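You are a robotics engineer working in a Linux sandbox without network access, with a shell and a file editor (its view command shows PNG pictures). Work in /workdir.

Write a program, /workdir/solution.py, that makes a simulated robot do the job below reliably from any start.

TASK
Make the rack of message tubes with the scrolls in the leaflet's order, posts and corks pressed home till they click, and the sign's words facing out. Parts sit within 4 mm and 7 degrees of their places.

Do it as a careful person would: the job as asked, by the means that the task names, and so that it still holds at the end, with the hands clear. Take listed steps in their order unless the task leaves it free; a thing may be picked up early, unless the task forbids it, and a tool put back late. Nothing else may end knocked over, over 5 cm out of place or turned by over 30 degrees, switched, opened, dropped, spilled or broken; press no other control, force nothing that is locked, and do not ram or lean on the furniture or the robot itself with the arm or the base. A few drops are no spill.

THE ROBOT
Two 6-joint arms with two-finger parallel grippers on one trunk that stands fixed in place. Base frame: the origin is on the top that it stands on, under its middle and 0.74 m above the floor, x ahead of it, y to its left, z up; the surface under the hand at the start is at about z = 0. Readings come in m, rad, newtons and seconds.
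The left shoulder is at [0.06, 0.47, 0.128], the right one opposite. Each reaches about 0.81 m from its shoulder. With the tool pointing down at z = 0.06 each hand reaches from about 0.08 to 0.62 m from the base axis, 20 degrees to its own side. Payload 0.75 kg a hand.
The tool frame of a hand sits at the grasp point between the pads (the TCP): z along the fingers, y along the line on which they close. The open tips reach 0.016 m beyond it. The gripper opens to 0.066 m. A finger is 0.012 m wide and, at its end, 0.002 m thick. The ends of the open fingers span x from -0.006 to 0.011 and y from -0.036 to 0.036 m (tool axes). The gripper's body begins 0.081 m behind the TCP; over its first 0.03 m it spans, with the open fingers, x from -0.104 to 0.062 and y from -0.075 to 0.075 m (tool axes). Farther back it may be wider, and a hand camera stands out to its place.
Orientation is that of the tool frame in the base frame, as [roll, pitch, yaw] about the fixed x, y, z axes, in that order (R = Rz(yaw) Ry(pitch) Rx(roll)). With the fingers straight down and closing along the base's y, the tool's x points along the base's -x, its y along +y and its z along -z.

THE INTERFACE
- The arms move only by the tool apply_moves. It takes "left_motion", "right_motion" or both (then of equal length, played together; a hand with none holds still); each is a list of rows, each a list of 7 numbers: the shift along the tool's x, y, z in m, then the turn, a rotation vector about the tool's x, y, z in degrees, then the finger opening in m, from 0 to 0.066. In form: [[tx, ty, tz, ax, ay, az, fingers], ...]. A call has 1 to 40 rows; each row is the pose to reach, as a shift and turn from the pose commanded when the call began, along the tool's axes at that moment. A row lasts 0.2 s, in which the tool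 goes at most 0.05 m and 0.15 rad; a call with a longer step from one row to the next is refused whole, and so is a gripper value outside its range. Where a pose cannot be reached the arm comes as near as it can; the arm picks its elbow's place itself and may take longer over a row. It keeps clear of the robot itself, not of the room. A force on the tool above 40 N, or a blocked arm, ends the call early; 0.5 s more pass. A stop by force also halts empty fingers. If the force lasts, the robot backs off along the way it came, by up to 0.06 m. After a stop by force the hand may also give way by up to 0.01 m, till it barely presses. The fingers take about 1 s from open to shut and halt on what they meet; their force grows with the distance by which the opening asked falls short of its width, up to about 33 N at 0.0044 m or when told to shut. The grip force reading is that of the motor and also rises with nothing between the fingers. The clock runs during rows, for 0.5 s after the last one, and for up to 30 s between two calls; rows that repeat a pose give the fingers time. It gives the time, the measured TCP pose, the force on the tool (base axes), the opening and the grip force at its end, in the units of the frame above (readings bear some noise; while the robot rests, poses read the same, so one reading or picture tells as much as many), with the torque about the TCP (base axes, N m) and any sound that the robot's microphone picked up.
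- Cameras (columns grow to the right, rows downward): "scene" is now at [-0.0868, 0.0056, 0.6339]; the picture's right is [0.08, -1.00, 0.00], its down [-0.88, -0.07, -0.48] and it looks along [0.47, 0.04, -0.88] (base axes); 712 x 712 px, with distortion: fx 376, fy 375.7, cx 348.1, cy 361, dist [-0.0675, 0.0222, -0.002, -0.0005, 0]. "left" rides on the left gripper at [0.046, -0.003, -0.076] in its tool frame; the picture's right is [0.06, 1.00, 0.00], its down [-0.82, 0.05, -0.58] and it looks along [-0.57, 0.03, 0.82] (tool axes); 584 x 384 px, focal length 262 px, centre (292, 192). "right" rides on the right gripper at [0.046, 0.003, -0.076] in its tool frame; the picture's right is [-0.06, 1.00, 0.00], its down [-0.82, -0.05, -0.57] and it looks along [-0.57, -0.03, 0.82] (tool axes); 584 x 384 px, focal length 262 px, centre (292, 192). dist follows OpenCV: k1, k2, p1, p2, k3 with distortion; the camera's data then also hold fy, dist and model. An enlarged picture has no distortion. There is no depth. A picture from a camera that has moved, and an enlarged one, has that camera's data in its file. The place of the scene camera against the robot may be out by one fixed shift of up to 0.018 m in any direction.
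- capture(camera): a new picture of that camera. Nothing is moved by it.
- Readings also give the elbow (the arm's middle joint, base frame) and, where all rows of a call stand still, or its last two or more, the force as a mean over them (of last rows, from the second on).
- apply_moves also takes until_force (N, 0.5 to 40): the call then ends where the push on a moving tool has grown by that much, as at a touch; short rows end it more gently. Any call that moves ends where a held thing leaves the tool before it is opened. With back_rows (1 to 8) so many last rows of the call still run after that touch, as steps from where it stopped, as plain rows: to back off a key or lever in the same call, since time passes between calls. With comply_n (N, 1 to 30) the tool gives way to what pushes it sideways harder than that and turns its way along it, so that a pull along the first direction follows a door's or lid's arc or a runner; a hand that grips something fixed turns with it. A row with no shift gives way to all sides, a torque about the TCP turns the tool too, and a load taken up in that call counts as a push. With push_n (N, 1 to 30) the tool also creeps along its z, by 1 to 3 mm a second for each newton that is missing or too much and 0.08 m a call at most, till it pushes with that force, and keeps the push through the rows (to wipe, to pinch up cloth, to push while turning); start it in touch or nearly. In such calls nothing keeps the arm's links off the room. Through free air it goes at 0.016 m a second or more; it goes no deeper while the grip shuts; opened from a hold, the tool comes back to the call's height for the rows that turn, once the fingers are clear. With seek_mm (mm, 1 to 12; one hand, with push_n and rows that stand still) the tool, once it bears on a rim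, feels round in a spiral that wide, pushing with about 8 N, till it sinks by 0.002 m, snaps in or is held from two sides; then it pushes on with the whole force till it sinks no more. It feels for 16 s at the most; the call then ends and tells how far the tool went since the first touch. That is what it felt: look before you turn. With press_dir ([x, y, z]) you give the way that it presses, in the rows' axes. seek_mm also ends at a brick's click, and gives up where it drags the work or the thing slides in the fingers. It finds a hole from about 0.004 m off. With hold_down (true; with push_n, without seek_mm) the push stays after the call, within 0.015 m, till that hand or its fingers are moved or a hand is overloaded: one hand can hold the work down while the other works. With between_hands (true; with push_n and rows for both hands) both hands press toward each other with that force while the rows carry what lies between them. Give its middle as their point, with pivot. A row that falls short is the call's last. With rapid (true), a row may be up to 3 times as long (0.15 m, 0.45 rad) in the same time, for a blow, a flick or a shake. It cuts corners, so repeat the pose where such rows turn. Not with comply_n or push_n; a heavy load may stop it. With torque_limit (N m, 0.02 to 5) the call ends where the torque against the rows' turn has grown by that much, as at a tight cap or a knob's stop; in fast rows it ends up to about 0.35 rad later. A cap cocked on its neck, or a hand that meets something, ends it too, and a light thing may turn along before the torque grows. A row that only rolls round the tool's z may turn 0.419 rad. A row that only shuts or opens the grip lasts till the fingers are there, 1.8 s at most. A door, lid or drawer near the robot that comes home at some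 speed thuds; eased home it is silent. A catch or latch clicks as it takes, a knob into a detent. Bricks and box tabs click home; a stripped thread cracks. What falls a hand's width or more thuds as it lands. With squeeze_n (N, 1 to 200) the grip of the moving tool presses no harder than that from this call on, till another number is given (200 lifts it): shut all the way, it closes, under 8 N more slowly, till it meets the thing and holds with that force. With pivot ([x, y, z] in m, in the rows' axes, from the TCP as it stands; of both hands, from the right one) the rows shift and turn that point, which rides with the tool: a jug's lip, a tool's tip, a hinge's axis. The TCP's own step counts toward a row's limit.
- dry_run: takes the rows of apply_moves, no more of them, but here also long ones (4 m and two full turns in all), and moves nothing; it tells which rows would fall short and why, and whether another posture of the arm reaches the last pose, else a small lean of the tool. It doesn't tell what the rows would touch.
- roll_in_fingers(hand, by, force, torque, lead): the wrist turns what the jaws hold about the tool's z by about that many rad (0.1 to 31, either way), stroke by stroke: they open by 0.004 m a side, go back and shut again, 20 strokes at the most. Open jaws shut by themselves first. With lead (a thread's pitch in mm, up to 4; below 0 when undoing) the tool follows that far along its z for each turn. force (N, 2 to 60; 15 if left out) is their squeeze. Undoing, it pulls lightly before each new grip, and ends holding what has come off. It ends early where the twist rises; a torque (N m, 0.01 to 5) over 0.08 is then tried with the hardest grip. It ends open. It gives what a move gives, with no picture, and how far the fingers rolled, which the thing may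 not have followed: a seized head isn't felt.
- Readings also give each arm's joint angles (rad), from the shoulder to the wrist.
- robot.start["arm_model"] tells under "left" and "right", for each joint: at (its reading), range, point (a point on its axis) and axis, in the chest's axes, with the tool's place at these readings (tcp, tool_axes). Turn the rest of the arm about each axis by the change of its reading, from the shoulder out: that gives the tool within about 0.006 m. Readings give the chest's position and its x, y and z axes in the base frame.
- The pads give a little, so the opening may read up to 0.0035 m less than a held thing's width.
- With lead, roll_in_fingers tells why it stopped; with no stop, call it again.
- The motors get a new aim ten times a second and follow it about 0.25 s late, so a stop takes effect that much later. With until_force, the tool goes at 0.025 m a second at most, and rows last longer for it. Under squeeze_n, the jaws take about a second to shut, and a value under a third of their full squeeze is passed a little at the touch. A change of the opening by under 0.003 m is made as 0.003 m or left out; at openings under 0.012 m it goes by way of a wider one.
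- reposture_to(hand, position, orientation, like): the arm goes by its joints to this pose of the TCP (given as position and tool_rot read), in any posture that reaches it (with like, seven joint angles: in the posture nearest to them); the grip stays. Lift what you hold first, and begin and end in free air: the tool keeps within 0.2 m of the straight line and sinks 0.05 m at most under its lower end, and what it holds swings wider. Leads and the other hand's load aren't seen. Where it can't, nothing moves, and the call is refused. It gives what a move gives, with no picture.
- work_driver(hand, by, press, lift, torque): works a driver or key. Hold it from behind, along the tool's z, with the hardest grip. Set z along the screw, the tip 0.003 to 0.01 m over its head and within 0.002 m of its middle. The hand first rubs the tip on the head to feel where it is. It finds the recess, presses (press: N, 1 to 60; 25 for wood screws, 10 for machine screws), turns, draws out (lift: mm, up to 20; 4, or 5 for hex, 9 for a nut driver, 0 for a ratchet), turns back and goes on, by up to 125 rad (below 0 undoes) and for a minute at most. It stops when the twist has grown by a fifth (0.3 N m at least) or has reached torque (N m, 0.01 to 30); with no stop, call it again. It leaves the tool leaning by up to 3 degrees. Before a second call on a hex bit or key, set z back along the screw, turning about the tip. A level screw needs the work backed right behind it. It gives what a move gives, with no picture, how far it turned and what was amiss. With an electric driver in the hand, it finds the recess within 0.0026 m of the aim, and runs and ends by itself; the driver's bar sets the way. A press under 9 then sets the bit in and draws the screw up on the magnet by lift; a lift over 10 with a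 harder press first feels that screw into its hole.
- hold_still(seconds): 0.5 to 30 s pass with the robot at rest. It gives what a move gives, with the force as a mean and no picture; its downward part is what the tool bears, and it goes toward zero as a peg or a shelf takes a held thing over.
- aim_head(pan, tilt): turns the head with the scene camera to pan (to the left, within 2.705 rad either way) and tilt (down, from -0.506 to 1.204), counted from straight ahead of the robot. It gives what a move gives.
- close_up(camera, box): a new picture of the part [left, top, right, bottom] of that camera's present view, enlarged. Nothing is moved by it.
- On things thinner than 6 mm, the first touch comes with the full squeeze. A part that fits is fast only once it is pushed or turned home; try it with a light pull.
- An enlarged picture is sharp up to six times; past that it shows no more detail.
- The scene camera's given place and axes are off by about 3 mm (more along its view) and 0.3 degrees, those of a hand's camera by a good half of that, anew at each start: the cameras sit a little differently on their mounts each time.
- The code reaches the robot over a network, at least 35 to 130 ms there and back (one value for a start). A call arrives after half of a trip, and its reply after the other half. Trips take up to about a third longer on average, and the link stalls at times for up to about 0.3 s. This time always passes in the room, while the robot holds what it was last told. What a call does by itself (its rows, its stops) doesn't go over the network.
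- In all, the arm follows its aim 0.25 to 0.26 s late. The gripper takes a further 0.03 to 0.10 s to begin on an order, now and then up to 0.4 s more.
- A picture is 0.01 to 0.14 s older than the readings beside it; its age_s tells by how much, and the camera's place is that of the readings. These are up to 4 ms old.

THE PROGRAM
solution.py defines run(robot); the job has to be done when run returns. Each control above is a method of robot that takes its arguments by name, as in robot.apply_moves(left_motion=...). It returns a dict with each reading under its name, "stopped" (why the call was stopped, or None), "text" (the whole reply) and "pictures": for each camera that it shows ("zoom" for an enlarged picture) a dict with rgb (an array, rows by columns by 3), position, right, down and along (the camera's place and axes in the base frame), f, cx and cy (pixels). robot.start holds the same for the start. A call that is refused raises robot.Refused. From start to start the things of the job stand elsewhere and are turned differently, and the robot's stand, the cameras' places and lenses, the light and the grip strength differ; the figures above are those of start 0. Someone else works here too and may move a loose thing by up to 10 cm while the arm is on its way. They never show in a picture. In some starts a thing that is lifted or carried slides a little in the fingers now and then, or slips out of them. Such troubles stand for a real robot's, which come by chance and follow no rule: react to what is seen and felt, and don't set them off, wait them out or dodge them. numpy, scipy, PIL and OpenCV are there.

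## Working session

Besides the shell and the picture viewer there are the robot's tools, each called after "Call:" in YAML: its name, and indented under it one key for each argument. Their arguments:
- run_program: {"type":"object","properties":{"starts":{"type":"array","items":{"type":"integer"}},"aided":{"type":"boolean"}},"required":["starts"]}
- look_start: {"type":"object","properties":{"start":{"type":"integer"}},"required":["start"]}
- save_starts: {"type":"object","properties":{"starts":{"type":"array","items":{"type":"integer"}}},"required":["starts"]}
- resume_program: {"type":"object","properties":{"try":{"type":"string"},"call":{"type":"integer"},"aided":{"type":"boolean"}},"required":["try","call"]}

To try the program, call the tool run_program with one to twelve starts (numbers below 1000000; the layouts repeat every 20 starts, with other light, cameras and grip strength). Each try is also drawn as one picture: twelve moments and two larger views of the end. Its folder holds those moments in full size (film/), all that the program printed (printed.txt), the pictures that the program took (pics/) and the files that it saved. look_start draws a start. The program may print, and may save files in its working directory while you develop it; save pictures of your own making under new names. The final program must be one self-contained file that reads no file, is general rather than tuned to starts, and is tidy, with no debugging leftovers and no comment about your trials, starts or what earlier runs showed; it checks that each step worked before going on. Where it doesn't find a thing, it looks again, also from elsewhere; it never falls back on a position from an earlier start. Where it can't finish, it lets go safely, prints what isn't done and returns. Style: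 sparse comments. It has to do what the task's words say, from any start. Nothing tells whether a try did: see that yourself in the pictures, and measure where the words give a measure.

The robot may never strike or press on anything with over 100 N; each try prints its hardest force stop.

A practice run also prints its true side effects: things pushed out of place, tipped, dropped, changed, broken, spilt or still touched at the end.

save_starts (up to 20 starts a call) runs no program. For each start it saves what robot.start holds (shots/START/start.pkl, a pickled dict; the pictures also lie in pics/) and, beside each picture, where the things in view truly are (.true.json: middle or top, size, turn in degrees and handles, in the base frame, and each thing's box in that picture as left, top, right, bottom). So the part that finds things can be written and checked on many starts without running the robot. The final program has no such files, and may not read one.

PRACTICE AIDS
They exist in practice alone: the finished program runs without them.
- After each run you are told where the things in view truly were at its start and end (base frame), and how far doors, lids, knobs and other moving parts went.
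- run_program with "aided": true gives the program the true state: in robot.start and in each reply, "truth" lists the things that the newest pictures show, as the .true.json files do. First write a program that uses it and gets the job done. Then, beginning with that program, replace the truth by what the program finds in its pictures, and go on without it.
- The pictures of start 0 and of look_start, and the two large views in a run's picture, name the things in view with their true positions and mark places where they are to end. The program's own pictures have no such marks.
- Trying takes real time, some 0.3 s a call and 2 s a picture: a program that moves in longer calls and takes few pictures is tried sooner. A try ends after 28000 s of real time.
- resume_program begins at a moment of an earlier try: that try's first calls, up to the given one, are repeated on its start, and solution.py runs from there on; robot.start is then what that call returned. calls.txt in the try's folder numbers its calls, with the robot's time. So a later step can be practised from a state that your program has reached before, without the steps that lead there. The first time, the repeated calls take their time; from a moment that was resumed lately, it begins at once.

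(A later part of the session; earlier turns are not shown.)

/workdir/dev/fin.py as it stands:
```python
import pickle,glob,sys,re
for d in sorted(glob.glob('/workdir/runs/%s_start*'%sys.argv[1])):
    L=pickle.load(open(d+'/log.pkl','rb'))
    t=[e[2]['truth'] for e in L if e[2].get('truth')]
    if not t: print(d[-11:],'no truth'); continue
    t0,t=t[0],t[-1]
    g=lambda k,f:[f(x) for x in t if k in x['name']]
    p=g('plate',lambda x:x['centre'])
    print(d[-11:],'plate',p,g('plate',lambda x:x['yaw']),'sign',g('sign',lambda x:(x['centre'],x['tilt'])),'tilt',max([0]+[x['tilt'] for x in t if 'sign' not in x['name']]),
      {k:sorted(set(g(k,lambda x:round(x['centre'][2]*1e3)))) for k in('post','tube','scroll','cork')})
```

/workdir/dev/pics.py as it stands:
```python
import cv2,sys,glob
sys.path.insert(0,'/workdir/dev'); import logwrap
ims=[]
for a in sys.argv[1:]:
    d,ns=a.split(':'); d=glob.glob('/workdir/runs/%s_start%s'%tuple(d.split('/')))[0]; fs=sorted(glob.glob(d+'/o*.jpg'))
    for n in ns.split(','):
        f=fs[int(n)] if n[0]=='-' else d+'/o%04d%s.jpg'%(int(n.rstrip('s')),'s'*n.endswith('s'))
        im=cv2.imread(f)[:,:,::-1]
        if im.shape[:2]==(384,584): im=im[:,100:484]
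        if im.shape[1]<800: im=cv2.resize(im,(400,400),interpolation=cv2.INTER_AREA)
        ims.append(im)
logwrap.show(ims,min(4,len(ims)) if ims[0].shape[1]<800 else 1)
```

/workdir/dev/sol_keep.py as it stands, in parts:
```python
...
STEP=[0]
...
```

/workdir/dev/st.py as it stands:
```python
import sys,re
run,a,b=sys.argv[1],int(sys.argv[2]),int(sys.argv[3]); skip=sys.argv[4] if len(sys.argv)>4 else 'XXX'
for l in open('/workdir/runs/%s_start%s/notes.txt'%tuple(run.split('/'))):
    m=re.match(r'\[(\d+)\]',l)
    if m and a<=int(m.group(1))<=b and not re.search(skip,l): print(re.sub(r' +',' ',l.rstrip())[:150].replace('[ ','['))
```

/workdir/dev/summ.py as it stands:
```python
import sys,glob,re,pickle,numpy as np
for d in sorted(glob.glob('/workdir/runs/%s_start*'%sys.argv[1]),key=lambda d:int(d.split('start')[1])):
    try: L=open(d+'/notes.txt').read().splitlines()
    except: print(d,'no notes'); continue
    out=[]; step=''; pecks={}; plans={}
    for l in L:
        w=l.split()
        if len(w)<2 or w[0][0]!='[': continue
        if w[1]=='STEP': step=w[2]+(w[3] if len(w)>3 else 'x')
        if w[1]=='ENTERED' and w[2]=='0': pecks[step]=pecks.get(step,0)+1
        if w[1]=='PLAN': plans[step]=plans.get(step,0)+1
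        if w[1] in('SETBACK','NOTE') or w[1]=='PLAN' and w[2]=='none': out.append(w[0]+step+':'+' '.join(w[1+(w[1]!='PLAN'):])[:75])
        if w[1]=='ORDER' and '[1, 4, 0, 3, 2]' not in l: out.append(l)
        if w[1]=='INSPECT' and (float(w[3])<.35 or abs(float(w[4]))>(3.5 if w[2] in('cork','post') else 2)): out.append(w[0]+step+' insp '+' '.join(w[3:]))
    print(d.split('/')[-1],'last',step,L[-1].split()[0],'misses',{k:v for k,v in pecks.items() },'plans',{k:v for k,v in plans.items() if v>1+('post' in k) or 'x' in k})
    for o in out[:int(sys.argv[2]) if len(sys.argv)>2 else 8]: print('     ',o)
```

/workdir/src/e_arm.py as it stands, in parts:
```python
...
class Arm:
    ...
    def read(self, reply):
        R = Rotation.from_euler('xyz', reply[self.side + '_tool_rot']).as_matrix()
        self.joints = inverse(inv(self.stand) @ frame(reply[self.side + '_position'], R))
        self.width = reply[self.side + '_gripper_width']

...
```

Call:
run_program:
  starts: [60,61,62,63,64,65,66,96]
  aided: true

```text
start 60: the program ran to its end; ended at 876 s after 612 calls; force stops 0; side effects: none; picture: runs/037_start60/film.png
truly, at the start (base frame, m): rack top plate middle [0.27, 0.015, 0.021], turned -90.0 degrees; message tube middle [0.475, 0.343, 0.053], turned 100.0 degrees; pink message scroll middle [0.437, -0.292, 0.046], turned -90.0 degrees; message tube middle [0.507, 0.474, 0.012], turned -176.0 degrees; yellow message scroll middle [0.437, -0.151, 0.046], turned -90.0 degrees; message tube middle [0.396, 0.298, 0.053], turned 178.0 degrees; green message scroll middle [0.437, -0.339, 0.046], turned -90.0 degrees; message tube middle [0.509, 0.118, 0.053], turned 161.0 degrees; blue message scroll middle [0.437, -0.198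, 0.046], turned -90.0 degrees; message tube middle [0.481, 0.172, 0.053], turned -111.0 degrees; purple message scroll middle [0.437, -0.245, 0.046], turned -90.0 degrees; rack sign middle [0.27, -0.225, 0.025], turned -90.0 degrees; rack post middle [0.185, 0.107, 0.011], turned -71.0 degrees; rack post middle [0.27, 0.388, 0.019], turned 162.0 degrees; cork stopper middle [0.389, 0.345, 0.021], turned -18.0 degrees; cork stopper middle [0.514, 0.279, 0.021], turned 39.0 degrees
truly, at the end (base frame, m): rack top plate middle [0.387, 0.016, 0.069], turned -89.0 degrees; message tube middle [0.385, 0.056, 0.063], turned 50.0 degrees; pink message scroll middle [0.385, 0.096, 0.057], turned 62.0 degrees; message tube middle [0.385, 0.097, 0.063], turned 5.0 degrees; yellow message scroll middle [0.384, 0.057, 0.057], turned -61.0 degrees; message tube middle [0.386, 0.016, 0.063], turned 149.0 degrees; green message scroll middle [0.386, 0.016, 0.057], turned -55.0 degrees; message tube middle [0.387, -0.024, 0.063], turned 147.0 degrees; blue message scroll middle [0.387, -0.024, 0.057], turned -59.0 degrees; message tube middle [0.388, -0.064, 0.063], turned -140.0 degrees; purple message scroll middle [0.387, -0.064, 0.057], turned -80.0 degrees; rack sign middle [0.352, 0.016, 0.035], turned -89.0 degrees; rack post middle [0.385, 0.126, 0.051], turned -24.0 degrees; rack post middle [0.388, -0.094, 0.051], turned 127.0 degrees; cork stopper middle [0.385, 0.056, 0.107], turned -78.0 degrees; cork stopper middle [0.385, 0.097, 0.107], turned 19.0 degrees

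start 61: the program ran to its end; ended at 952 s after 700 calls; force stops 0; side effects: none; picture: runs/037_start61/film.png
truly, at the start (base frame, m): rack top plate middle [0.27, 0.015, 0.021], turned -90.0 degrees; message tube middle [0.371, 0.306, 0.053], turned -169.0 degrees; pink message scroll middle [0.437, -0.292, 0.046], turned -90.0 degrees; message tube middle [0.489, 0.397, 0.053], turned 82.0 degrees; yellow message scroll middle [0.437, -0.151, 0.046], turned -90.0 degrees; message tube middle [0.351, 0.247, 0.053], turned 26.0 degrees; green message scroll middle [0.437, -0.339, 0.046], turned -90.0 degrees; message tube middle [0.483, 0.153, 0.053], turned 164.0 degrees; blue message scroll middle [0.437, -0.198, 0.046], turned -90.0 degrees; message tube middle [0.5, 0.091, 0.053], turned 12.0 degrees; purple message scroll middle [0.437, -0.245, 0.046], turned -90.0 degrees; rack sign middle [0.27, -0.225, 0.025], turned -90.0 degrees; rack post middle [0.277, 0.167, 0.019], turned 40.0 degrees; rack post middle [0.268, 0.213, 0.019], turned 153.0 degrees; cork stopper middle [0.501, 0.347, 0.021], turned 47.0 degrees; cork stopper middle [0.351, 0.386, 0.021], turned 54.0 degrees
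truly, at the end (base frame, m): rack top plate middle [0.386, 0.014, 0.069], turned -90.0 degrees; message tube middle [0.386, -0.026, 0.063], turned 160.0 degrees; pink message scroll middle [0.385, 0.094, 0.057], turned 75.0 degrees; message tube middle [0.386, 0.053, 0.063], turned 43.0 degrees; yellow message scroll middle [0.386, 0.052, 0.057], turned -59.0 degrees; message tube middle [0.387, 0.014, 0.063], turned 6.0 degrees; green message scroll middle [0.388, 0.014, 0.057], turned -46.0 degrees; message tube middle [0.387, -0.068, 0.063], turned 144.0 degrees; blue message scroll middle [0.386, -0.026, 0.057], turned -45.0 degrees; message tube middle [0.386, 0.093, 0.063], turned 1.0 degrees; purple message scroll middle [0.386, -0.069, 0.057], turned -81.0 degrees; rack sign middle [0.353, 0.014, 0.035], turned -90.0 degrees; rack post middle [0.386, 0.124, 0.051], turned 26.0 degrees; rack post middle [0.387, -0.096, 0.051], turned 133.0 degrees; cork stopper middle [0.386, 0.093, 0.107], turned 3.0 degrees; cork stopper middle [0.387, 0.014, 0.107], turned 19.0 degrees
setback: the cork is not where it was

start 62: the program ran to its end; ended at 959 s after 699 calls; force stops 0; side effects: none; picture: runs/037_start62/film.png
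truly, at the start (base frame, m): rack top plate middle [0.27, 0.015, 0.021], turned -90.0 degrees; message tube middle [0.393, 0.255, 0.053], turned 24.0 degrees; pink message scroll middle [0.437, -0.292, 0.046], turned -90.0 degrees; message tube middle [0.493, 0.249, 0.053], turned 39.0 degrees; yellow message scroll middle [0.437, -0.151, 0.046], turned -90.0 degrees; message tube middle [0.378, 0.465, 0.012], turned -1.0 degrees; green message scroll middle [0.437, -0.339, 0.046], turned -90.0 degrees; message tube middle [0.497, 0.142, 0.053], turned -62.0 degrees; blue message scroll middle [0.437, -0.198, 0.046], turned -90.0 degrees; message tube middle [0.483, -0.015, 0.053], turned -2.0 degrees; purple message scroll middle [0.437, -0.245, 0.046], turned -90.0 degrees; rack sign middle [0.27, -0.225, 0.025], turned -90.0 degrees; rack post middle [0.217, -0.036, 0.019], turned -6.0 degrees; rack post middle [0.192, 0.015, 0.014], turned -150.0 degrees; cork stopper middle [0.51, 0.402, 0.021], turned 40.0 degrees; cork stopper middle [0.386, 0.334, 0.021], turned 17.0 degrees
truly, at the end (base frame, m): rack top plate middle [0.387, 0.018, 0.069], turned -90.0 degrees; message tube middle [0.387, 0.019, 0.063], turned -14.0 degrees; pink message scroll middle [0.385, 0.098, 0.057], turned 77.0 degrees; message tube middle [0.388, -0.022, 0.063], turned 9.0 degrees; yellow message scroll middle [0.385, 0.058, 0.057], turned -59.0 degrees; message tube middle [0.386, 0.097, 0.063], turned -173.0 degrees; green message scroll middle [0.387, 0.02, 0.057], turned -36.0 degrees; message tube middle [0.386, 0.058, 0.063], turned -93.0 degrees; blue message scroll middle [0.386, -0.022, 0.057], turned -111.0 degrees; message tube middle [0.386, -0.061, 0.063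], turned -2.0 degrees; purple message scroll middle [0.386, -0.061, 0.057], turned -93.0 degrees; rack sign middle [0.353, 0.017, 0.035], turned -90.0 degrees; rack post middle [0.386, 0.128, 0.051], turned -104.0 degrees; rack post middle [0.387, -0.092, 0.051], turned 128.0 degrees; cork stopper middle [0.386, 0.097, 0.107], turned -20.0 degrees; cork stopper middle [0.387, 0.019, 0.107], turned -33.0 degrees

start 63: the program ran to its end; ended at 907 s after 656 calls; force stops 0; side effects: none; picture: runs/037_start63/film.png
truly, at the start (base frame, m): rack top plate middle [0.27, 0.015, 0.021], turned -90.0 degrees; message tube middle [0.491, 0.413, 0.053], turned 81.0 degrees; pink message scroll middle [0.437, -0.292, 0.046], turned -90.0 degrees; message tube middle [0.585, 0.303, 0.012], turned 84.0 degrees; yellow message scroll middle [0.437, -0.151, 0.046], turned -90.0 degrees; message tube middle [0.325, 0.308, 0.053], turned -26.0 degrees; green message scroll middle [0.437, -0.339, 0.046], turned -90.0 degrees; message tube middle [0.49, 0.114, 0.053], turned -2.0 degrees; blue message scroll middle [0.437, -0.198, 0.046], turned -90.0 degrees; message tube middle [0.447, 0.119, 0.053], turned -109.0 degrees; purple message scroll middle [0.437, -0.245, 0.046], turned -90.0 degrees; rack sign middle [0.27, -0.225, 0.025], turned -90.0 degrees; rack post middle [0.214, 0.102, 0.019], turned -5.0 degrees; rack post middle [0.238, 0.318, 0.019], turned -140.0 degrees; cork stopper middle [0.346, 0.376, 0.021], turned -38.0 degrees; cork stopper middle [0.392, 0.29, 0.021], turned 95.0 degrees
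truly, at the end (base frame, m): rack top plate middle [0.389, 0.016, 0.069], turned -90.0 degrees; message tube middle [0.389, 0.056, 0.063], turned 48.0 degrees; pink message scroll middle [0.391, 0.094, 0.057], turned 61.0 degrees; message tube middle [0.389, 0.094, 0.063], turned -32.0 degrees; yellow message scroll middle [0.391, 0.055, 0.057], turned -59.0 degrees; message tube middle [0.39, 0.015, 0.063], turned -57.0 degrees; green message scroll middle [0.391, 0.015, 0.057], turned -47.0 degrees; message tube middle [0.389, -0.024, 0.063], turned -23.0 degrees; blue message scroll middle [0.388, -0.025, 0.057], turned -44.0 degrees; message tube middle [0.389, -0.064, 0.063], turned -130.0 degrees; purple message scroll middle [0.39, -0.065, 0.057], turned -74.0 degrees; rack sign middle [0.355, 0.016, 0.035], turned -90.0 degrees; rack post middle [0.389, 0.125, 0.051], turned -94.0 degrees; rack post middle [0.388, -0.095, 0.051], turned 56.0 degrees; cork stopper middle [0.389, 0.094, 0.107], turned -89.0 degrees; cork stopper middle [0.39, 0.015, 0.107], turned 46.0 degrees

start 64: the program ran to its end; ended at 928 s after 651 calls; force stops 0; side effects: none; picture: runs/037_start64/film.png
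truly, at the start (base frame, m): rack top plate middle [0.27, 0.015, 0.021], turned -90.0 degrees; message tube middle [0.504, 0.314, 0.053], turned 117.0 degrees; pink message scroll middle [0.437, -0.292, 0.046], turned -90.0 degrees; message tube middle [0.507, 0.378, 0.053], turned 131.0 degrees; yellow message scroll middle [0.437, -0.151, 0.046], turned -90.0 degrees; message tube middle [0.371, 0.402, 0.053], turned 47.0 degrees; green message scroll middle [0.437, -0.339, 0.046], turned -90.0 degrees; message tube middle [0.364, 0.181, 0.053], turned 140.0 degrees; blue message scroll middle [0.437, -0.198, 0.046], turned -90.0 degrees; message tube middle [0.452, -0.049, 0.053], turned -169.0 degrees; purple message scroll middle [0.437, -0.245, 0.046], turned -90.0 degrees; rack sign middle [0.27, -0.225, 0.025], turned -90.0 degrees; rack post middle [0.17, 0.212, 0.009], turned 139.0 degrees; rack post middle [0.183, 0.287, 0.009], turned 159.0 degrees; cork stopper middle [0.479, 0.271, 0.021], turned 178.0 degrees; cork stopper middle [0.434, 0.43, 0.013], turned -179.0 degrees
truly, at the end (base frame, m): rack top plate middle [0.387, 0.015, 0.069], turned -90.0 degrees; message tube middle [0.386, 0.095, 0.063], turned 67.0 degrees; pink message scroll middle [0.385, 0.096, 0.057], turned -48.0 degrees; message tube middle [0.387, 0.054, 0.063], turned 91.0 degrees; yellow message scroll middle [0.386, 0.053, 0.057], turned -58.0 degrees; message tube middle [0.387, -0.026, 0.063], turned -3.0 degrees; green message scroll middle [0.386, 0.014, 0.057], turned -46.0 degrees; message tube middle [0.386, 0.015, 0.063], turned 120.0 degrees; blue message scroll middle [0.385, -0.025, 0.057], turned -48.0 degrees; message tube middle [0.386, -0.065,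 0.063], turned -169.0 degrees; purple message scroll middle [0.385, -0.066, 0.057], turned -80.0 degrees; rack sign middle [0.353, 0.015, 0.035], turned -90.0 degrees; rack post middle [0.386, -0.095, 0.051], turned -71.0 degrees; rack post middle [0.386, 0.125, 0.051], turned -125.0 degrees; cork stopper middle [0.387, 0.054, 0.107], turned 119.0 degrees; cork stopper middle [0.386, -0.065, 0.107], turned 14.0 degrees

start 65: the program ran to its end; ended at 1250 s after 853 calls; force stops 0; side effects: none; picture: runs/037_start65/film.png
truly, at the start (base frame, m): rack top plate middle [0.27, 0.015, 0.021], turned -90.0 degrees; message tube middle [0.383, 0.396, 0.053], turned 10.0 degrees; pink message scroll middle [0.437, -0.292, 0.046], turned -90.0 degrees; message tube middle [0.33, 0.369, 0.053], turned 66.0 degrees; yellow message scroll middle [0.437, -0.151, 0.046], turned -90.0 degrees; message tube middle [0.575, 0.407, 0.012], turned 90.0 degrees; green message scroll middle [0.437, -0.339, 0.046], turned -90.0 degrees; message tube middle [0.51, 0.091, 0.053], turned -80.0 degrees; blue message scroll middle [0.437, -0.198, 0.046], turned -90.0 degrees; message tube middle [0.503, 0.008, 0.053], turned 88.0 degrees; purple message scroll middle [0.437, -0.245, 0.046], turned -90.0 degrees; rack sign middle [0.27, -0.225, 0.025], turned -90.0 degrees; rack post middle [0.187, 0.238, 0.011], turned 122.0 degrees; rack post middle [0.224, 0.317, 0.019], turned 138.0 degrees; cork stopper middle [0.353, 0.259, 0.021], turned 105.0 degrees; cork stopper middle [0.394, 0.329, 0.021], turned 35.0 degrees
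truly, at the end (base frame, m): rack top plate middle [0.388, 0.015, 0.069], turned -90.0 degrees; message tube middle [0.387, 0.015, 0.063], turned -36.0 degrees; pink message scroll middle [0.387, 0.094, 0.057], turned 57.0 degrees; message tube middle [0.387, -0.025, 0.063], turned 26.0 degrees; yellow message scroll middle [0.387, 0.055, 0.057], turned -60.0 degrees; message tube middle [0.387, 0.095, 0.063], turned 36.0 degrees; green message scroll middle [0.387, 0.015, 0.057], turned -60.0 degrees; message tube middle [0.388, -0.065, 0.063], turned -100.0 degrees; blue message scroll middle [0.387, -0.026, 0.057], turned -46.0 degrees; message tube middle [0.387, 0.055, 0.063], turned 89.0 degrees; purple message scroll middle [0.387, -0.065, 0.057], turned -80.0 degrees; rack sign middle [0.353, 0.016, 0.035], turned -90.0 degrees; rack post middle [0.387, -0.095, 0.051], turned 27.0 degrees; rack post middle [0.388, 0.125, 0.051], turned 15.0 degrees; cork stopper middle [0.387, 0.095, 0.107], turned 90.0 degrees; cork stopper middle [0.387, 0.055, 0.107], turned -26.0 degrees
setback: stopped in row 11 (right hand): the held thing left the tool; the commanded pose is now the measured one
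setback: the cork didn't go into its tube

start 66: the program ran to its end; ended at 1046 s after 713 calls; force stops 0; side effects: none; picture: runs/037_start66/film.png
truly, at the start (base frame, m): rack top plate middle [0.27, 0.015, 0.021], turned -90.0 degrees; message tube middle [0.336, 0.277, 0.053], turned -102.0 degrees; pink message scroll middle [0.437, -0.292, 0.046], turned -90.0 degrees; message tube middle [0.412, 0.465, 0.012], turned -5.0 degrees; yellow message scroll middle [0.437, -0.151, 0.046], turned -90.0 degrees; message tube middle [0.519, 0.317, 0.053], turned -158.0 degrees; green message scroll middle [0.437, -0.339, 0.046], turned -90.0 degrees; message tube middle [0.493, 0.193, 0.053], turned -62.0 degrees; blue message scroll middle [0.437, -0.198, 0.046], turned -90.0 degrees; message tube middle [0.458, -0.016, 0.053], turned 51.0 degrees; purple message scroll middle [0.437, -0.245, 0.046], turned -90.0 degrees; rack sign middle [0.27, -0.225, 0.025], turned -90.0 degrees; rack post middle [0.184, -0.057, 0.009], turned -178.0 degrees; rack post middle [0.179, 0.008, 0.009], turned 44.0 degrees; cork stopper middle [0.508, 0.264, 0.021], turned -102.0 degrees; cork stopper middle [0.337, 0.432, 0.013], turned -180.0 degrees
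truly, at the end (base frame, m): rack top plate middle [0.389, 0.017, 0.069], turned -90.0 degrees; message tube middle [0.388, 0.018, 0.063], turned -133.0 degrees; pink message scroll middle [0.389, 0.097, 0.057], turned -43.0 degrees; message tube middle [0.389, 0.097, 0.063], turned 150.0 degrees; yellow message scroll middle [0.389, 0.059, 0.057], turned -59.0 degrees; message tube middle [0.388, -0.022, 0.063], turned 159.0 degrees; green message scroll middle [0.388, 0.019, 0.057], turned -47.0 degrees; message tube middle [0.388, 0.057, 0.063], turned -94.0 degrees; blue message scroll middle [0.388, -0.022, 0.057], turned -50.0 degrees; message tube middle [0.389, -0.063, 0.063], turned 50.0 degrees; purple message scroll middle [0.388, -0.063, 0.057], turned -71.0 degrees; rack sign middle [0.354, 0.018, 0.035], turned -90.0 degrees; rack post middle [0.388, -0.093, 0.051], turned 166.0 degrees; rack post middle [0.388, 0.127, 0.051], turned 146.0 degrees; cork stopper middle [0.389, 0.097, 0.107], turned -148.0 degrees; cork stopper middle [0.389, -0.063, 0.107], turned -26.0 degrees
setback: the post is not where it was

start 96: the program ran to its end; ended at 926 s after 660 calls; force stops 0; side effects: none; picture: runs/037_start96/film.png
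truly, at the start (base frame, m): rack top plate middle [0.27, -0.035, 0.021], turned -90.0 degrees; message tube middle [0.399, 0.246, 0.053], turned -113.0 degrees; pink message scroll middle [0.437, -0.342, 0.046], turned -90.0 degrees; message tube middle [0.338, 0.271, 0.053], turned 38.0 degrees; yellow message scroll middle [0.437, -0.201, 0.046], turned -90.0 degrees; message tube middle [0.398, 0.427, 0.012], turned 163.0 degrees; green message scroll middle [0.437, -0.389, 0.046], turned -90.0 degrees; message tube middle [0.494, 0.092, 0.053], turned -140.0 degrees; blue message scroll middle [0.437, -0.248, 0.046], turned -90.0 degrees; message tube middle [0.437, 0.125, 0.056], turned -90.0 degrees; purple message scroll middle [0.437, -0.295, 0.046], turned -90.0 degrees; rack sign middle [0.27, -0.275, 0.025], turned -90.0 degrees; rack post middle [0.302, 0.136, 0.019], turned -46.0 degrees; rack post middle [0.168, 0.178, 0.009], turned 179.0 degrees; cork stopper middle [0.478, 0.375, 0.011], turned -115.0 degrees; cork stopper middle [0.371, 0.195, 0.021], turned 17.0 degrees
truly, at the end (base frame, m): rack top plate middle [0.387, -0.033, 0.069], turned -90.0 degrees; message tube middle [0.387, 0.008, 0.063], turned -143.0 degrees; pink message scroll middle [0.386, 0.049, 0.057], turned -36.0 degrees; message tube middle [0.387, -0.033, 0.063], turned 18.0 degrees; yellow message scroll middle [0.387, 0.009, 0.057], turned -68.0 degrees; message tube middle [0.386, 0.048, 0.063], turned 31.0 degrees; green message scroll middle [0.388, -0.033, 0.057], turned -75.0 degrees; message tube middle [0.387, -0.112, 0.063], turned -171.0 degrees; blue message scroll middle [0.386, -0.074, 0.057], turned -75.0 degrees; message tube middle [0.387,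 -0.073, 0.063], turned -100.0 degrees; purple message scroll middle [0.386, -0.112, 0.057], turned -80.0 degrees; rack sign middle [0.352, -0.032, 0.035], turned -90.0 degrees; rack post middle [0.387, -0.142, 0.051], turned -105.0 degrees; rack post middle [0.386, 0.078, 0.051], turned -85.0 degrees; cork stopper middle [0.387, -0.073, 0.107], turned -69.0 degrees; cork stopper middle [0.386, 0.048, 0.107], turned -12.0 degrees
```

```bash
cd /workdir; python3 dev/fin.py 037 | cut -c1-200; python3 dev/summ.py 037 | cut -c1-300; grep -n "STEP\|SETBACK\|RECOVER" runs/037_start65/notes.txt | tail -14
```

```text
037_start60 plate [[0.387, 0.016, 0.069]] [-89.0] sign [([0.352, 0.016, 0.035], 0)] tilt 0 {'post': [51], 'tube': [63], 'scroll': [57], 'cork': [107]}
037_start61 plate [[0.386, 0.014, 0.069]] [-90.0] sign [([0.353, 0.014, 0.035], 0)] tilt 0 {'post': [51], 'tube': [63], 'scroll': [57], 'cork': [107]}
037_start62 plate [[0.387, 0.018, 0.069]] [-90.0] sign [([0.353, 0.017, 0.035], 0)] tilt 0 {'post': [51], 'tube': [63], 'scroll': [57], 'cork': [107]}
037_start63 plate [[0.389, 0.016, 0.069]] [-90.0] sign [([0.355, 0.016, 0.035], 0)] tilt 0 {'post': [51], 'tube': [63], 'scroll': [57], 'cork': [107]}
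037_start64 plate [[0.387, 0.015, 0.069]] [-90.0] sign [([0.353, 0.015, 0.035], 0)] tilt 0 {'post': [51], 'tube': [63], 'scroll': [57], 'cork': [107]}
037_start65 plate [[0.388, 0.015, 0.069]] [-90.0] sign [([0.353, 0.016, 0.035], 0)] tilt 0 {'post': [51], 'tube': [63], 'scroll': [57], 'cork': [107]}
037_start66 plate [[0.389, 0.017, 0.069]] [-90.0] sign [([0.354, 0.018, 0.035], 0)] tilt 0 {'post': [51], 'tube': [63], 'scroll': [57], 'cork': [107]}
037_start96 plate [[0.387, -0.033, 0.069]] [-90.0] sign [([0.352, -0.032, 0.035], 0)] tilt 0 {'post': [51], 'tube': [63], 'scroll': [57], 'cork': [107]}
037_start60 last 20sign [609] misses {} plans {'9tube': 2}
037_start61 last 20sign [697] misses {} plans {'1post': 3, '3x': 1, '15cork': 2}
      [412]15cork:the cork is not where it was
      [667]20sign:no room for the right hand with the sign
037_start62 last 20sign [696] misses {} plans {'2post': 3, '3x': 1, '19cork': 3}
037_start63 last 20sign [653] misses {} plans {'2post': 3, '9tube': 2}
037_start64 last 20sign [648] misses {'16cork': 1} plans {'19cork': 2}
037_start65 last 20sign [850] misses {'15cork': 5, '17cork': 2, '20sign': 1} plans {'4plate': 2, '9tube': 5, '15cork': 3}
      [137]4plate:stopped in row 11 (right hand): the held thing left the tool; the commanded
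      [295]9tube:the tube lies otherwise than it seemed
      [300]9tube:no room for the left hand with the tube
      [305]9tube:the tube lies otherwise than it seemed
      [531]15cork:the cork didn't go into its tube
      [821]20sign:no room for the right hand with the sign
037_start66 last 20sign [710] misses {'15cork': 1} plans {'1post': 3, '19cork': 3}
      [45]1post:the post is not where it was
      [621]19cork:the cork lies otherwise than it seemed
037_start96 last 20sign [657] misses {} plans {'2post': 3, '9tube': 2}
363:[371] STEP 11 scroll 0.04
383:[394] STEP 12 scroll 0
403:[416] STEP 13 scroll -0.04
423:[438] STEP 14 scroll -0.08
443:[460] STEP 15 cork 0.08
536:[531] SETBACK the cork didn't go into its tube
537:[531] RECOVER
589:[606] STEP 16 cork 0.04
624:[644] STEP 17 cork 0
704:[714] STEP 18 cork -0.04
739:[754] STEP 19 cork -0.08
774:[795] STEP 20 sign 0
798:[821] SETBACK no room for the right hand with the sign
814:[848] RECOVER
```

```bash
cd /workdir; python3 dev/st.py 037/65 460 600 'r12|r5 ' | cut -c1-120 | awk 'NR<=48 || NR>=88'; ls runs/037_start65/o04[6-9]* | xargs -n1 basename | tr '\n' ' '
```

```text
[460] fit scroll r8 [0. -0.3 -0.5 -0.4 -3.5 -0. ] 0.746
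[460] INSPECT scroll 1 -0.487
[460] STEP 15 cork 0.08
[460] PLAN cork cost 0.962 left from [-12. 244. 19.9] up 1.0 pitch 12 goal cpu 0.5
[465] fit cork r7 [-0.2 0.5 0.8 -0.3 -1.2 -0. ] 0.894
[465] fit cork r7 [4.1 -0.3 0.1 0.4 0.3 0. ] 0.233
[465] ENDS cork up 1.0 0.671 0.761
[467] sink 0 [-0.2 0.4 -1.2 0.8 8.6 1.4] push -7.0 snap
[468] grip 0 24.4
[473] fit cork r4 [-0.1 1. -0.4 -0.7 -1.4 0. ] 0.307
[473] ENDS cork up 0.9 0.761 0.267
[473] fit tube r4 [0.1 -1.3 0.3 2. -1.6 0. ] 0.673
[473] ENTER cork left tilt 12
[474] peck [1.2 0.7 2.7 -7.9 -0.7 4.1] push -17.8
[475] peck [0.8 0.2 -1.9 0.6 5.2 6. ] push -25.2
[476] peck [0.1 -0.3 0.9 -5.4 4.2 4.8] push -21.6
[477] sink 1 [-0.6 -0.4 3.9 -8.7 1.3 4. ] push 5.3
[478] peck [0. 0.6 1.7 -6.7 1.8 5.1] push -17.0
[479] sink 1 [-0.9 0.9 4.7 -6.3 0.2 5.4] push 3.5
[480] peck [0.8 0.3 1.4 -3.9 2.8 8.4] push -22.5
[481] sink 1 [0.4 -0.6 3.4 -4.8 2.4 2. ] push 3.2
[481] ENTERED 0
[486] fit cork r4 [-0.1 -0. 0.2 2.6 -0.4 -0. ] 0.612
[486] ENDS cork up 1.0 0.267 0.263
[486] fit tube r4 [0.4 -1.2 0.1 1.5 -4.8 0. ] 0.611
[486] ENTER cork left tilt 18
[487] peck [0.4 -0.1 -2.9 0.4 7.9 -0.3] push -4.2
[488] peck [0.9 -0.8 -1.6 -5. 2.3 3.5] push -3.1
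[489] peck [1. -0.3 0.6 -9.8 1.1 2.8] push 0.7
[490] sink 1 [0.6 0.5 3.1 -9.4 3. 1.9] push 3.6
[491] peck [0.6 -0.2 0.2 -6.4 4.5 7. ] push -0.1
[492] sink 1 [-0. -0.6 3. -12. 1.7 6.5] push 3.3
[493] peck [1.5 -1.1 0.4 -6.7 2.5 7.2] push -1.7
[495] sink 2 [1.7 -1.3 3.2 -13.3 4.8 5.5] push 4.9
[495] ENTERED 0
[499] fit cork r4 [-0. 0.5 0.6 5.7 0.6 -0. ] 0.617
[499] ENDS cork up 1.0 0.263 0.313
[499] fit tube r4 [0.6 -1.1 0. -1.3 -0.1 0. ] 0.645
[499] ENTER cork left tilt 18
[500] peck [0.1 0.5 -2.2 -3.3 6.7 -0.4] push -1.7
[501] peck [0.6 0.4 -3.4 -0.4 8.7 2.6] push -3.8
[502] peck [1.6 -0.7 1.9 -14.4 2.3 10.2] push 1.3
[503] sink 1 [0.9 -0.3 5. -16.2 2.2 6.3] push 5.7
[504] peck [0.6 -1.5 3. -16.3 2.3 4.7] push 2.0
[505] sink 1 [0.1 -2.6 5.8 -19.3 3.3 4.9] push 6.1
[506] peck [0.3 -1.4 1.7 -14.1 5. 6. ] push 0.9
[507] sink 1 [1.6 -0.7 4.7 -18.1 2.2 3.3] push 5.5
[507] ENTERED 0
[577] sink 1 [0.1 0.7 0.5 5.4 2. -5. ] push -0.3
[578] grip 0 24.1
[583] fit cork r4 [0.3 0.1 -0.2 -5. -5.1 0.1] 0.715
[583] ENDS cork up 1.0 0.779 0.46
[583] fit tube r4 [-0.1 -0.6 0. 0.7 -7.9 -0. ] 0.695
[583] ENTER cork left tilt 11
[584] peck [-0.1 1.4 -0.3 1.9 2.4 -4.9] push 0.8
[585] peck [-0.2 0.2 -0.4 -2.6 3.4 2.1] push 0.3
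[586] peck [-0.6 0.7 0.3 2.4 1.8 -5.9] push 0.7
[587] sink 1 [0.6 -0.7 -0.3 2.5 1.7 -4.6] push -0.0
[587] ENTERED 1
[588] bear 4 [0.5 -0.5 -8.4 3.5 3.7 -0.1] F [8.4, -8.6, 11.4]
[589] bear 7 [0.6 -0.4 -8.6 1.9 2.5 -0.1] F [9.4, -11.1, 16.7]
[590] LETGO cork [0.2 -0.1 -1.1]
[592] grip 35 35.2
[595] fit cork r8 [-0.3 -0.6 0.8 1.6 -18.6 -0. ] 0.715
[595] INSPECT cork 1 0.83
[598] fit cork r7 [0.1 0.2 0.6 -6.9 -1.5 -0.1] 0.855
[599] grip 1 0
[600] peck [1.2 1.7 -0.5 1.1 0.2 6.3] push -13.3
o0460.jpg o0460s.jpg o0465.jpg o0473.jpg o0473s.jpg o0486.jpg o0486s.jpg o0499.jpg o0499s.jpg 
```

```bash
cd /workdir; python3 dev/pics.py 037/65:465,473,473s,486,486s,499,499s,583; python3 dev/st.py 037/65 473 473 | cut -c1-120; python3 dev/st.py 037/65 531 576 'r12|r5 '| cut -c1-150
```

```text
[473] fit cork r4 [-0.1 1. -0.4 -0.7 -1.4 0. ] 0.307
[473] fit cork r12 [0.8 -2.4 5.4 11.8 5.2 -0.1] 0.478
[473] fit cork r12 [0.3 -0.3 6.6 -108. -40.7 1.1] 0.661
[473] fit cork r12 [0. 0.3 0.4 -7.6 -3.3 0.3] 0.674
[473] fit cork r12 [-1.4 3.6 8.1 81.6 26. 1.7] 0.507
[473] ENDS cork up 0.9 0.761 0.267
[473] fit base r5 [-0. 0.1 0.4 0.7 -2.9 0.7] 0.659
[473] fit tube r4 [0.1 -1.3 0.3 2. -1.6 0. ] 0.673
[473] ENTER cork left tilt 12
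[531] sink 1 [-0.1 -0.3 5.6 -15.4 -1.9 -0.6] push 4.7
[531] ENTERED 0
[531] SETBACK the cork didn't go into its tube
[531] RECOVER
[560] SURVEY c[98 123 20]:1.36 c[16 -195 21]:1.35 c[29 314 20]:1.34 c[92 -392 21]:1.26
[560] PLAN cork cost 3.96 left from [-112.2 433.9 289.7] up 0.9 pitch -20 (array([-40., 340., 10.]), 1) cpu 1.5
[565] fit cork r4 [0. 0.1 0.2 -0.4 -0.9 0. ] 0.585
[565] ENDS cork up 1.0 0.302 0.248
[567] sink 1 [-0.3 -0.2 8.2 -1.1 2.2 0. ] push 13.9
[567] LETGO cork [0. 0. 4.2]
[569] grip 35 34.8
[570] PLAN cork cost 0.864 left from [-40.3 339.8 20.2] up 1.0 pitch 12 goal cpu 0.2
[574] fit cork r7 [-7.8 1.7 0.8 -0.2 -1. 0. ] 0.903
[574] fit cork r7 [-4.4 0.6 0. 0.1 0.4 0. ] 0.224
[574] ENDS cork up 1.0 0.248 0.779
```

View /workdir/v/a.png

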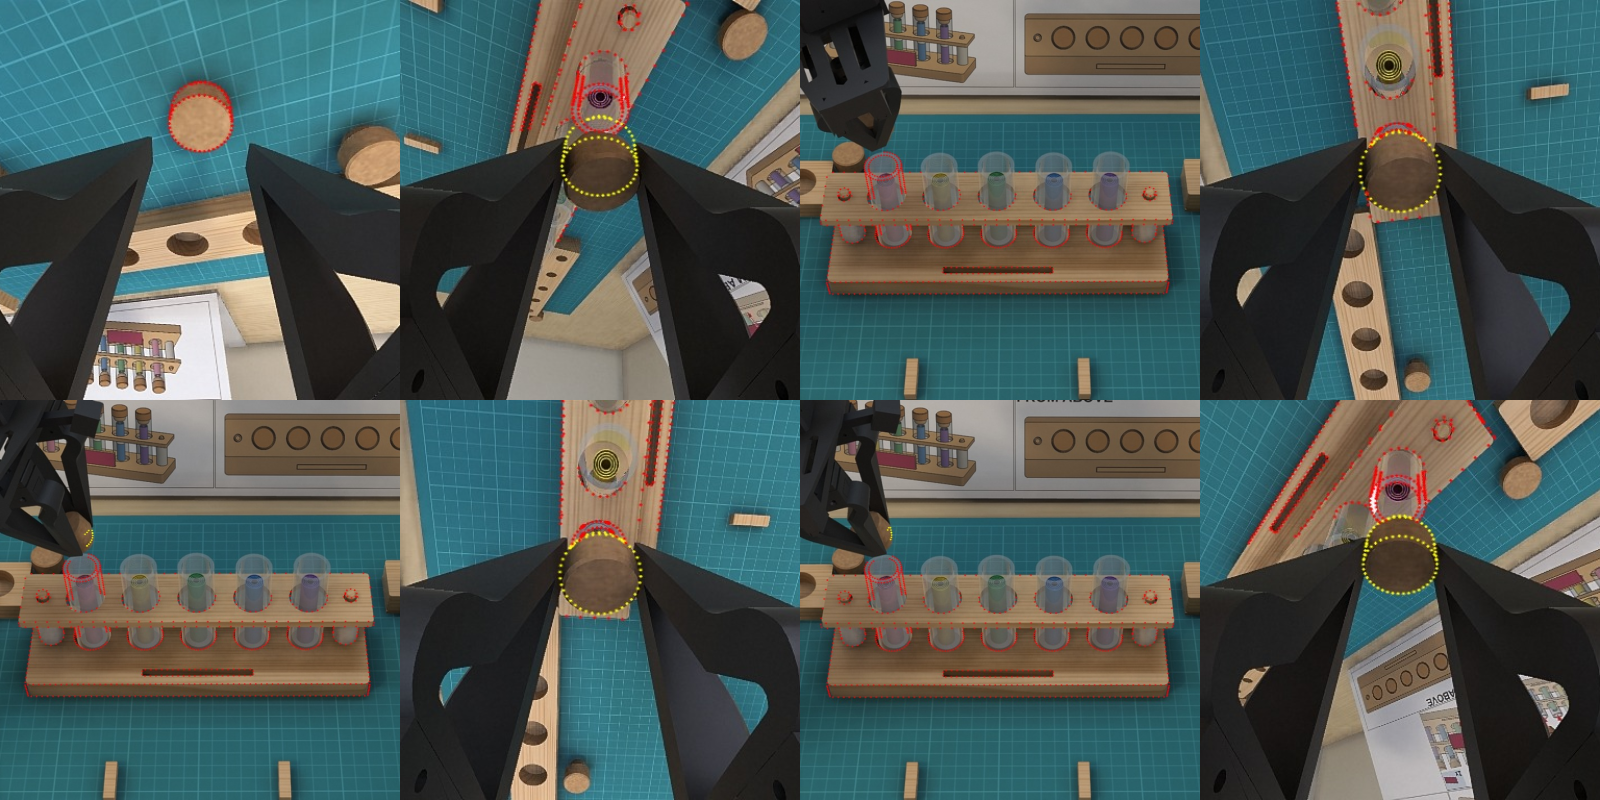

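```bash
cd /workdir; python3 - <<'E'
import glob,re,collections
n=0;C=collections.Counter();ev=[];picks=collections.Counter()
for f in sorted(glob.glob('runs/0[1-9][0-9]_start*/notes.txt')):
    L=open(f).read().split('\n')
    if not any('STEP 0' in l for l in L): continue
    n+=1;kind=None;grip=0;step=''
    for l in L:
        m=re.match(r'\[(\d+)\] PLAN (\w+) cost',l)
        if m: kind=m.group(2)
        m=re.match(r'\[(\d+)\] STEP (\d+)',l)
        if m: step=m.group(2)
        m=re.match(r'\[(\d+)\]\s+grip 0 ',l)
        if m: grip=int(m.group(1)); picks[kind]+=1
        m=re.match(r'\[(\d+)\] SETBACK stopped in row (\d+).*held thing left',l)
        if m: ev.append((f[5:17],step,kind,int(m.group(1))-grip,m.group(2))); C[kind]+=1
print(n,picks,C)
for e in ev: print(*e)
E
```

```text
69 Counter({'tube': 285, 'post': 270, 'cork': 263, 'scroll': 244, 'plate': 56, 'sign': 40}) Counter({'plate': 2, 'scroll': 1, 'tube': 1})
027_start49/ 10 scroll 1 4
035_start76/ 4 plate 1 7
035_start76/ 9 tube 1 9
037_start65/ 4 plate 1 11
```

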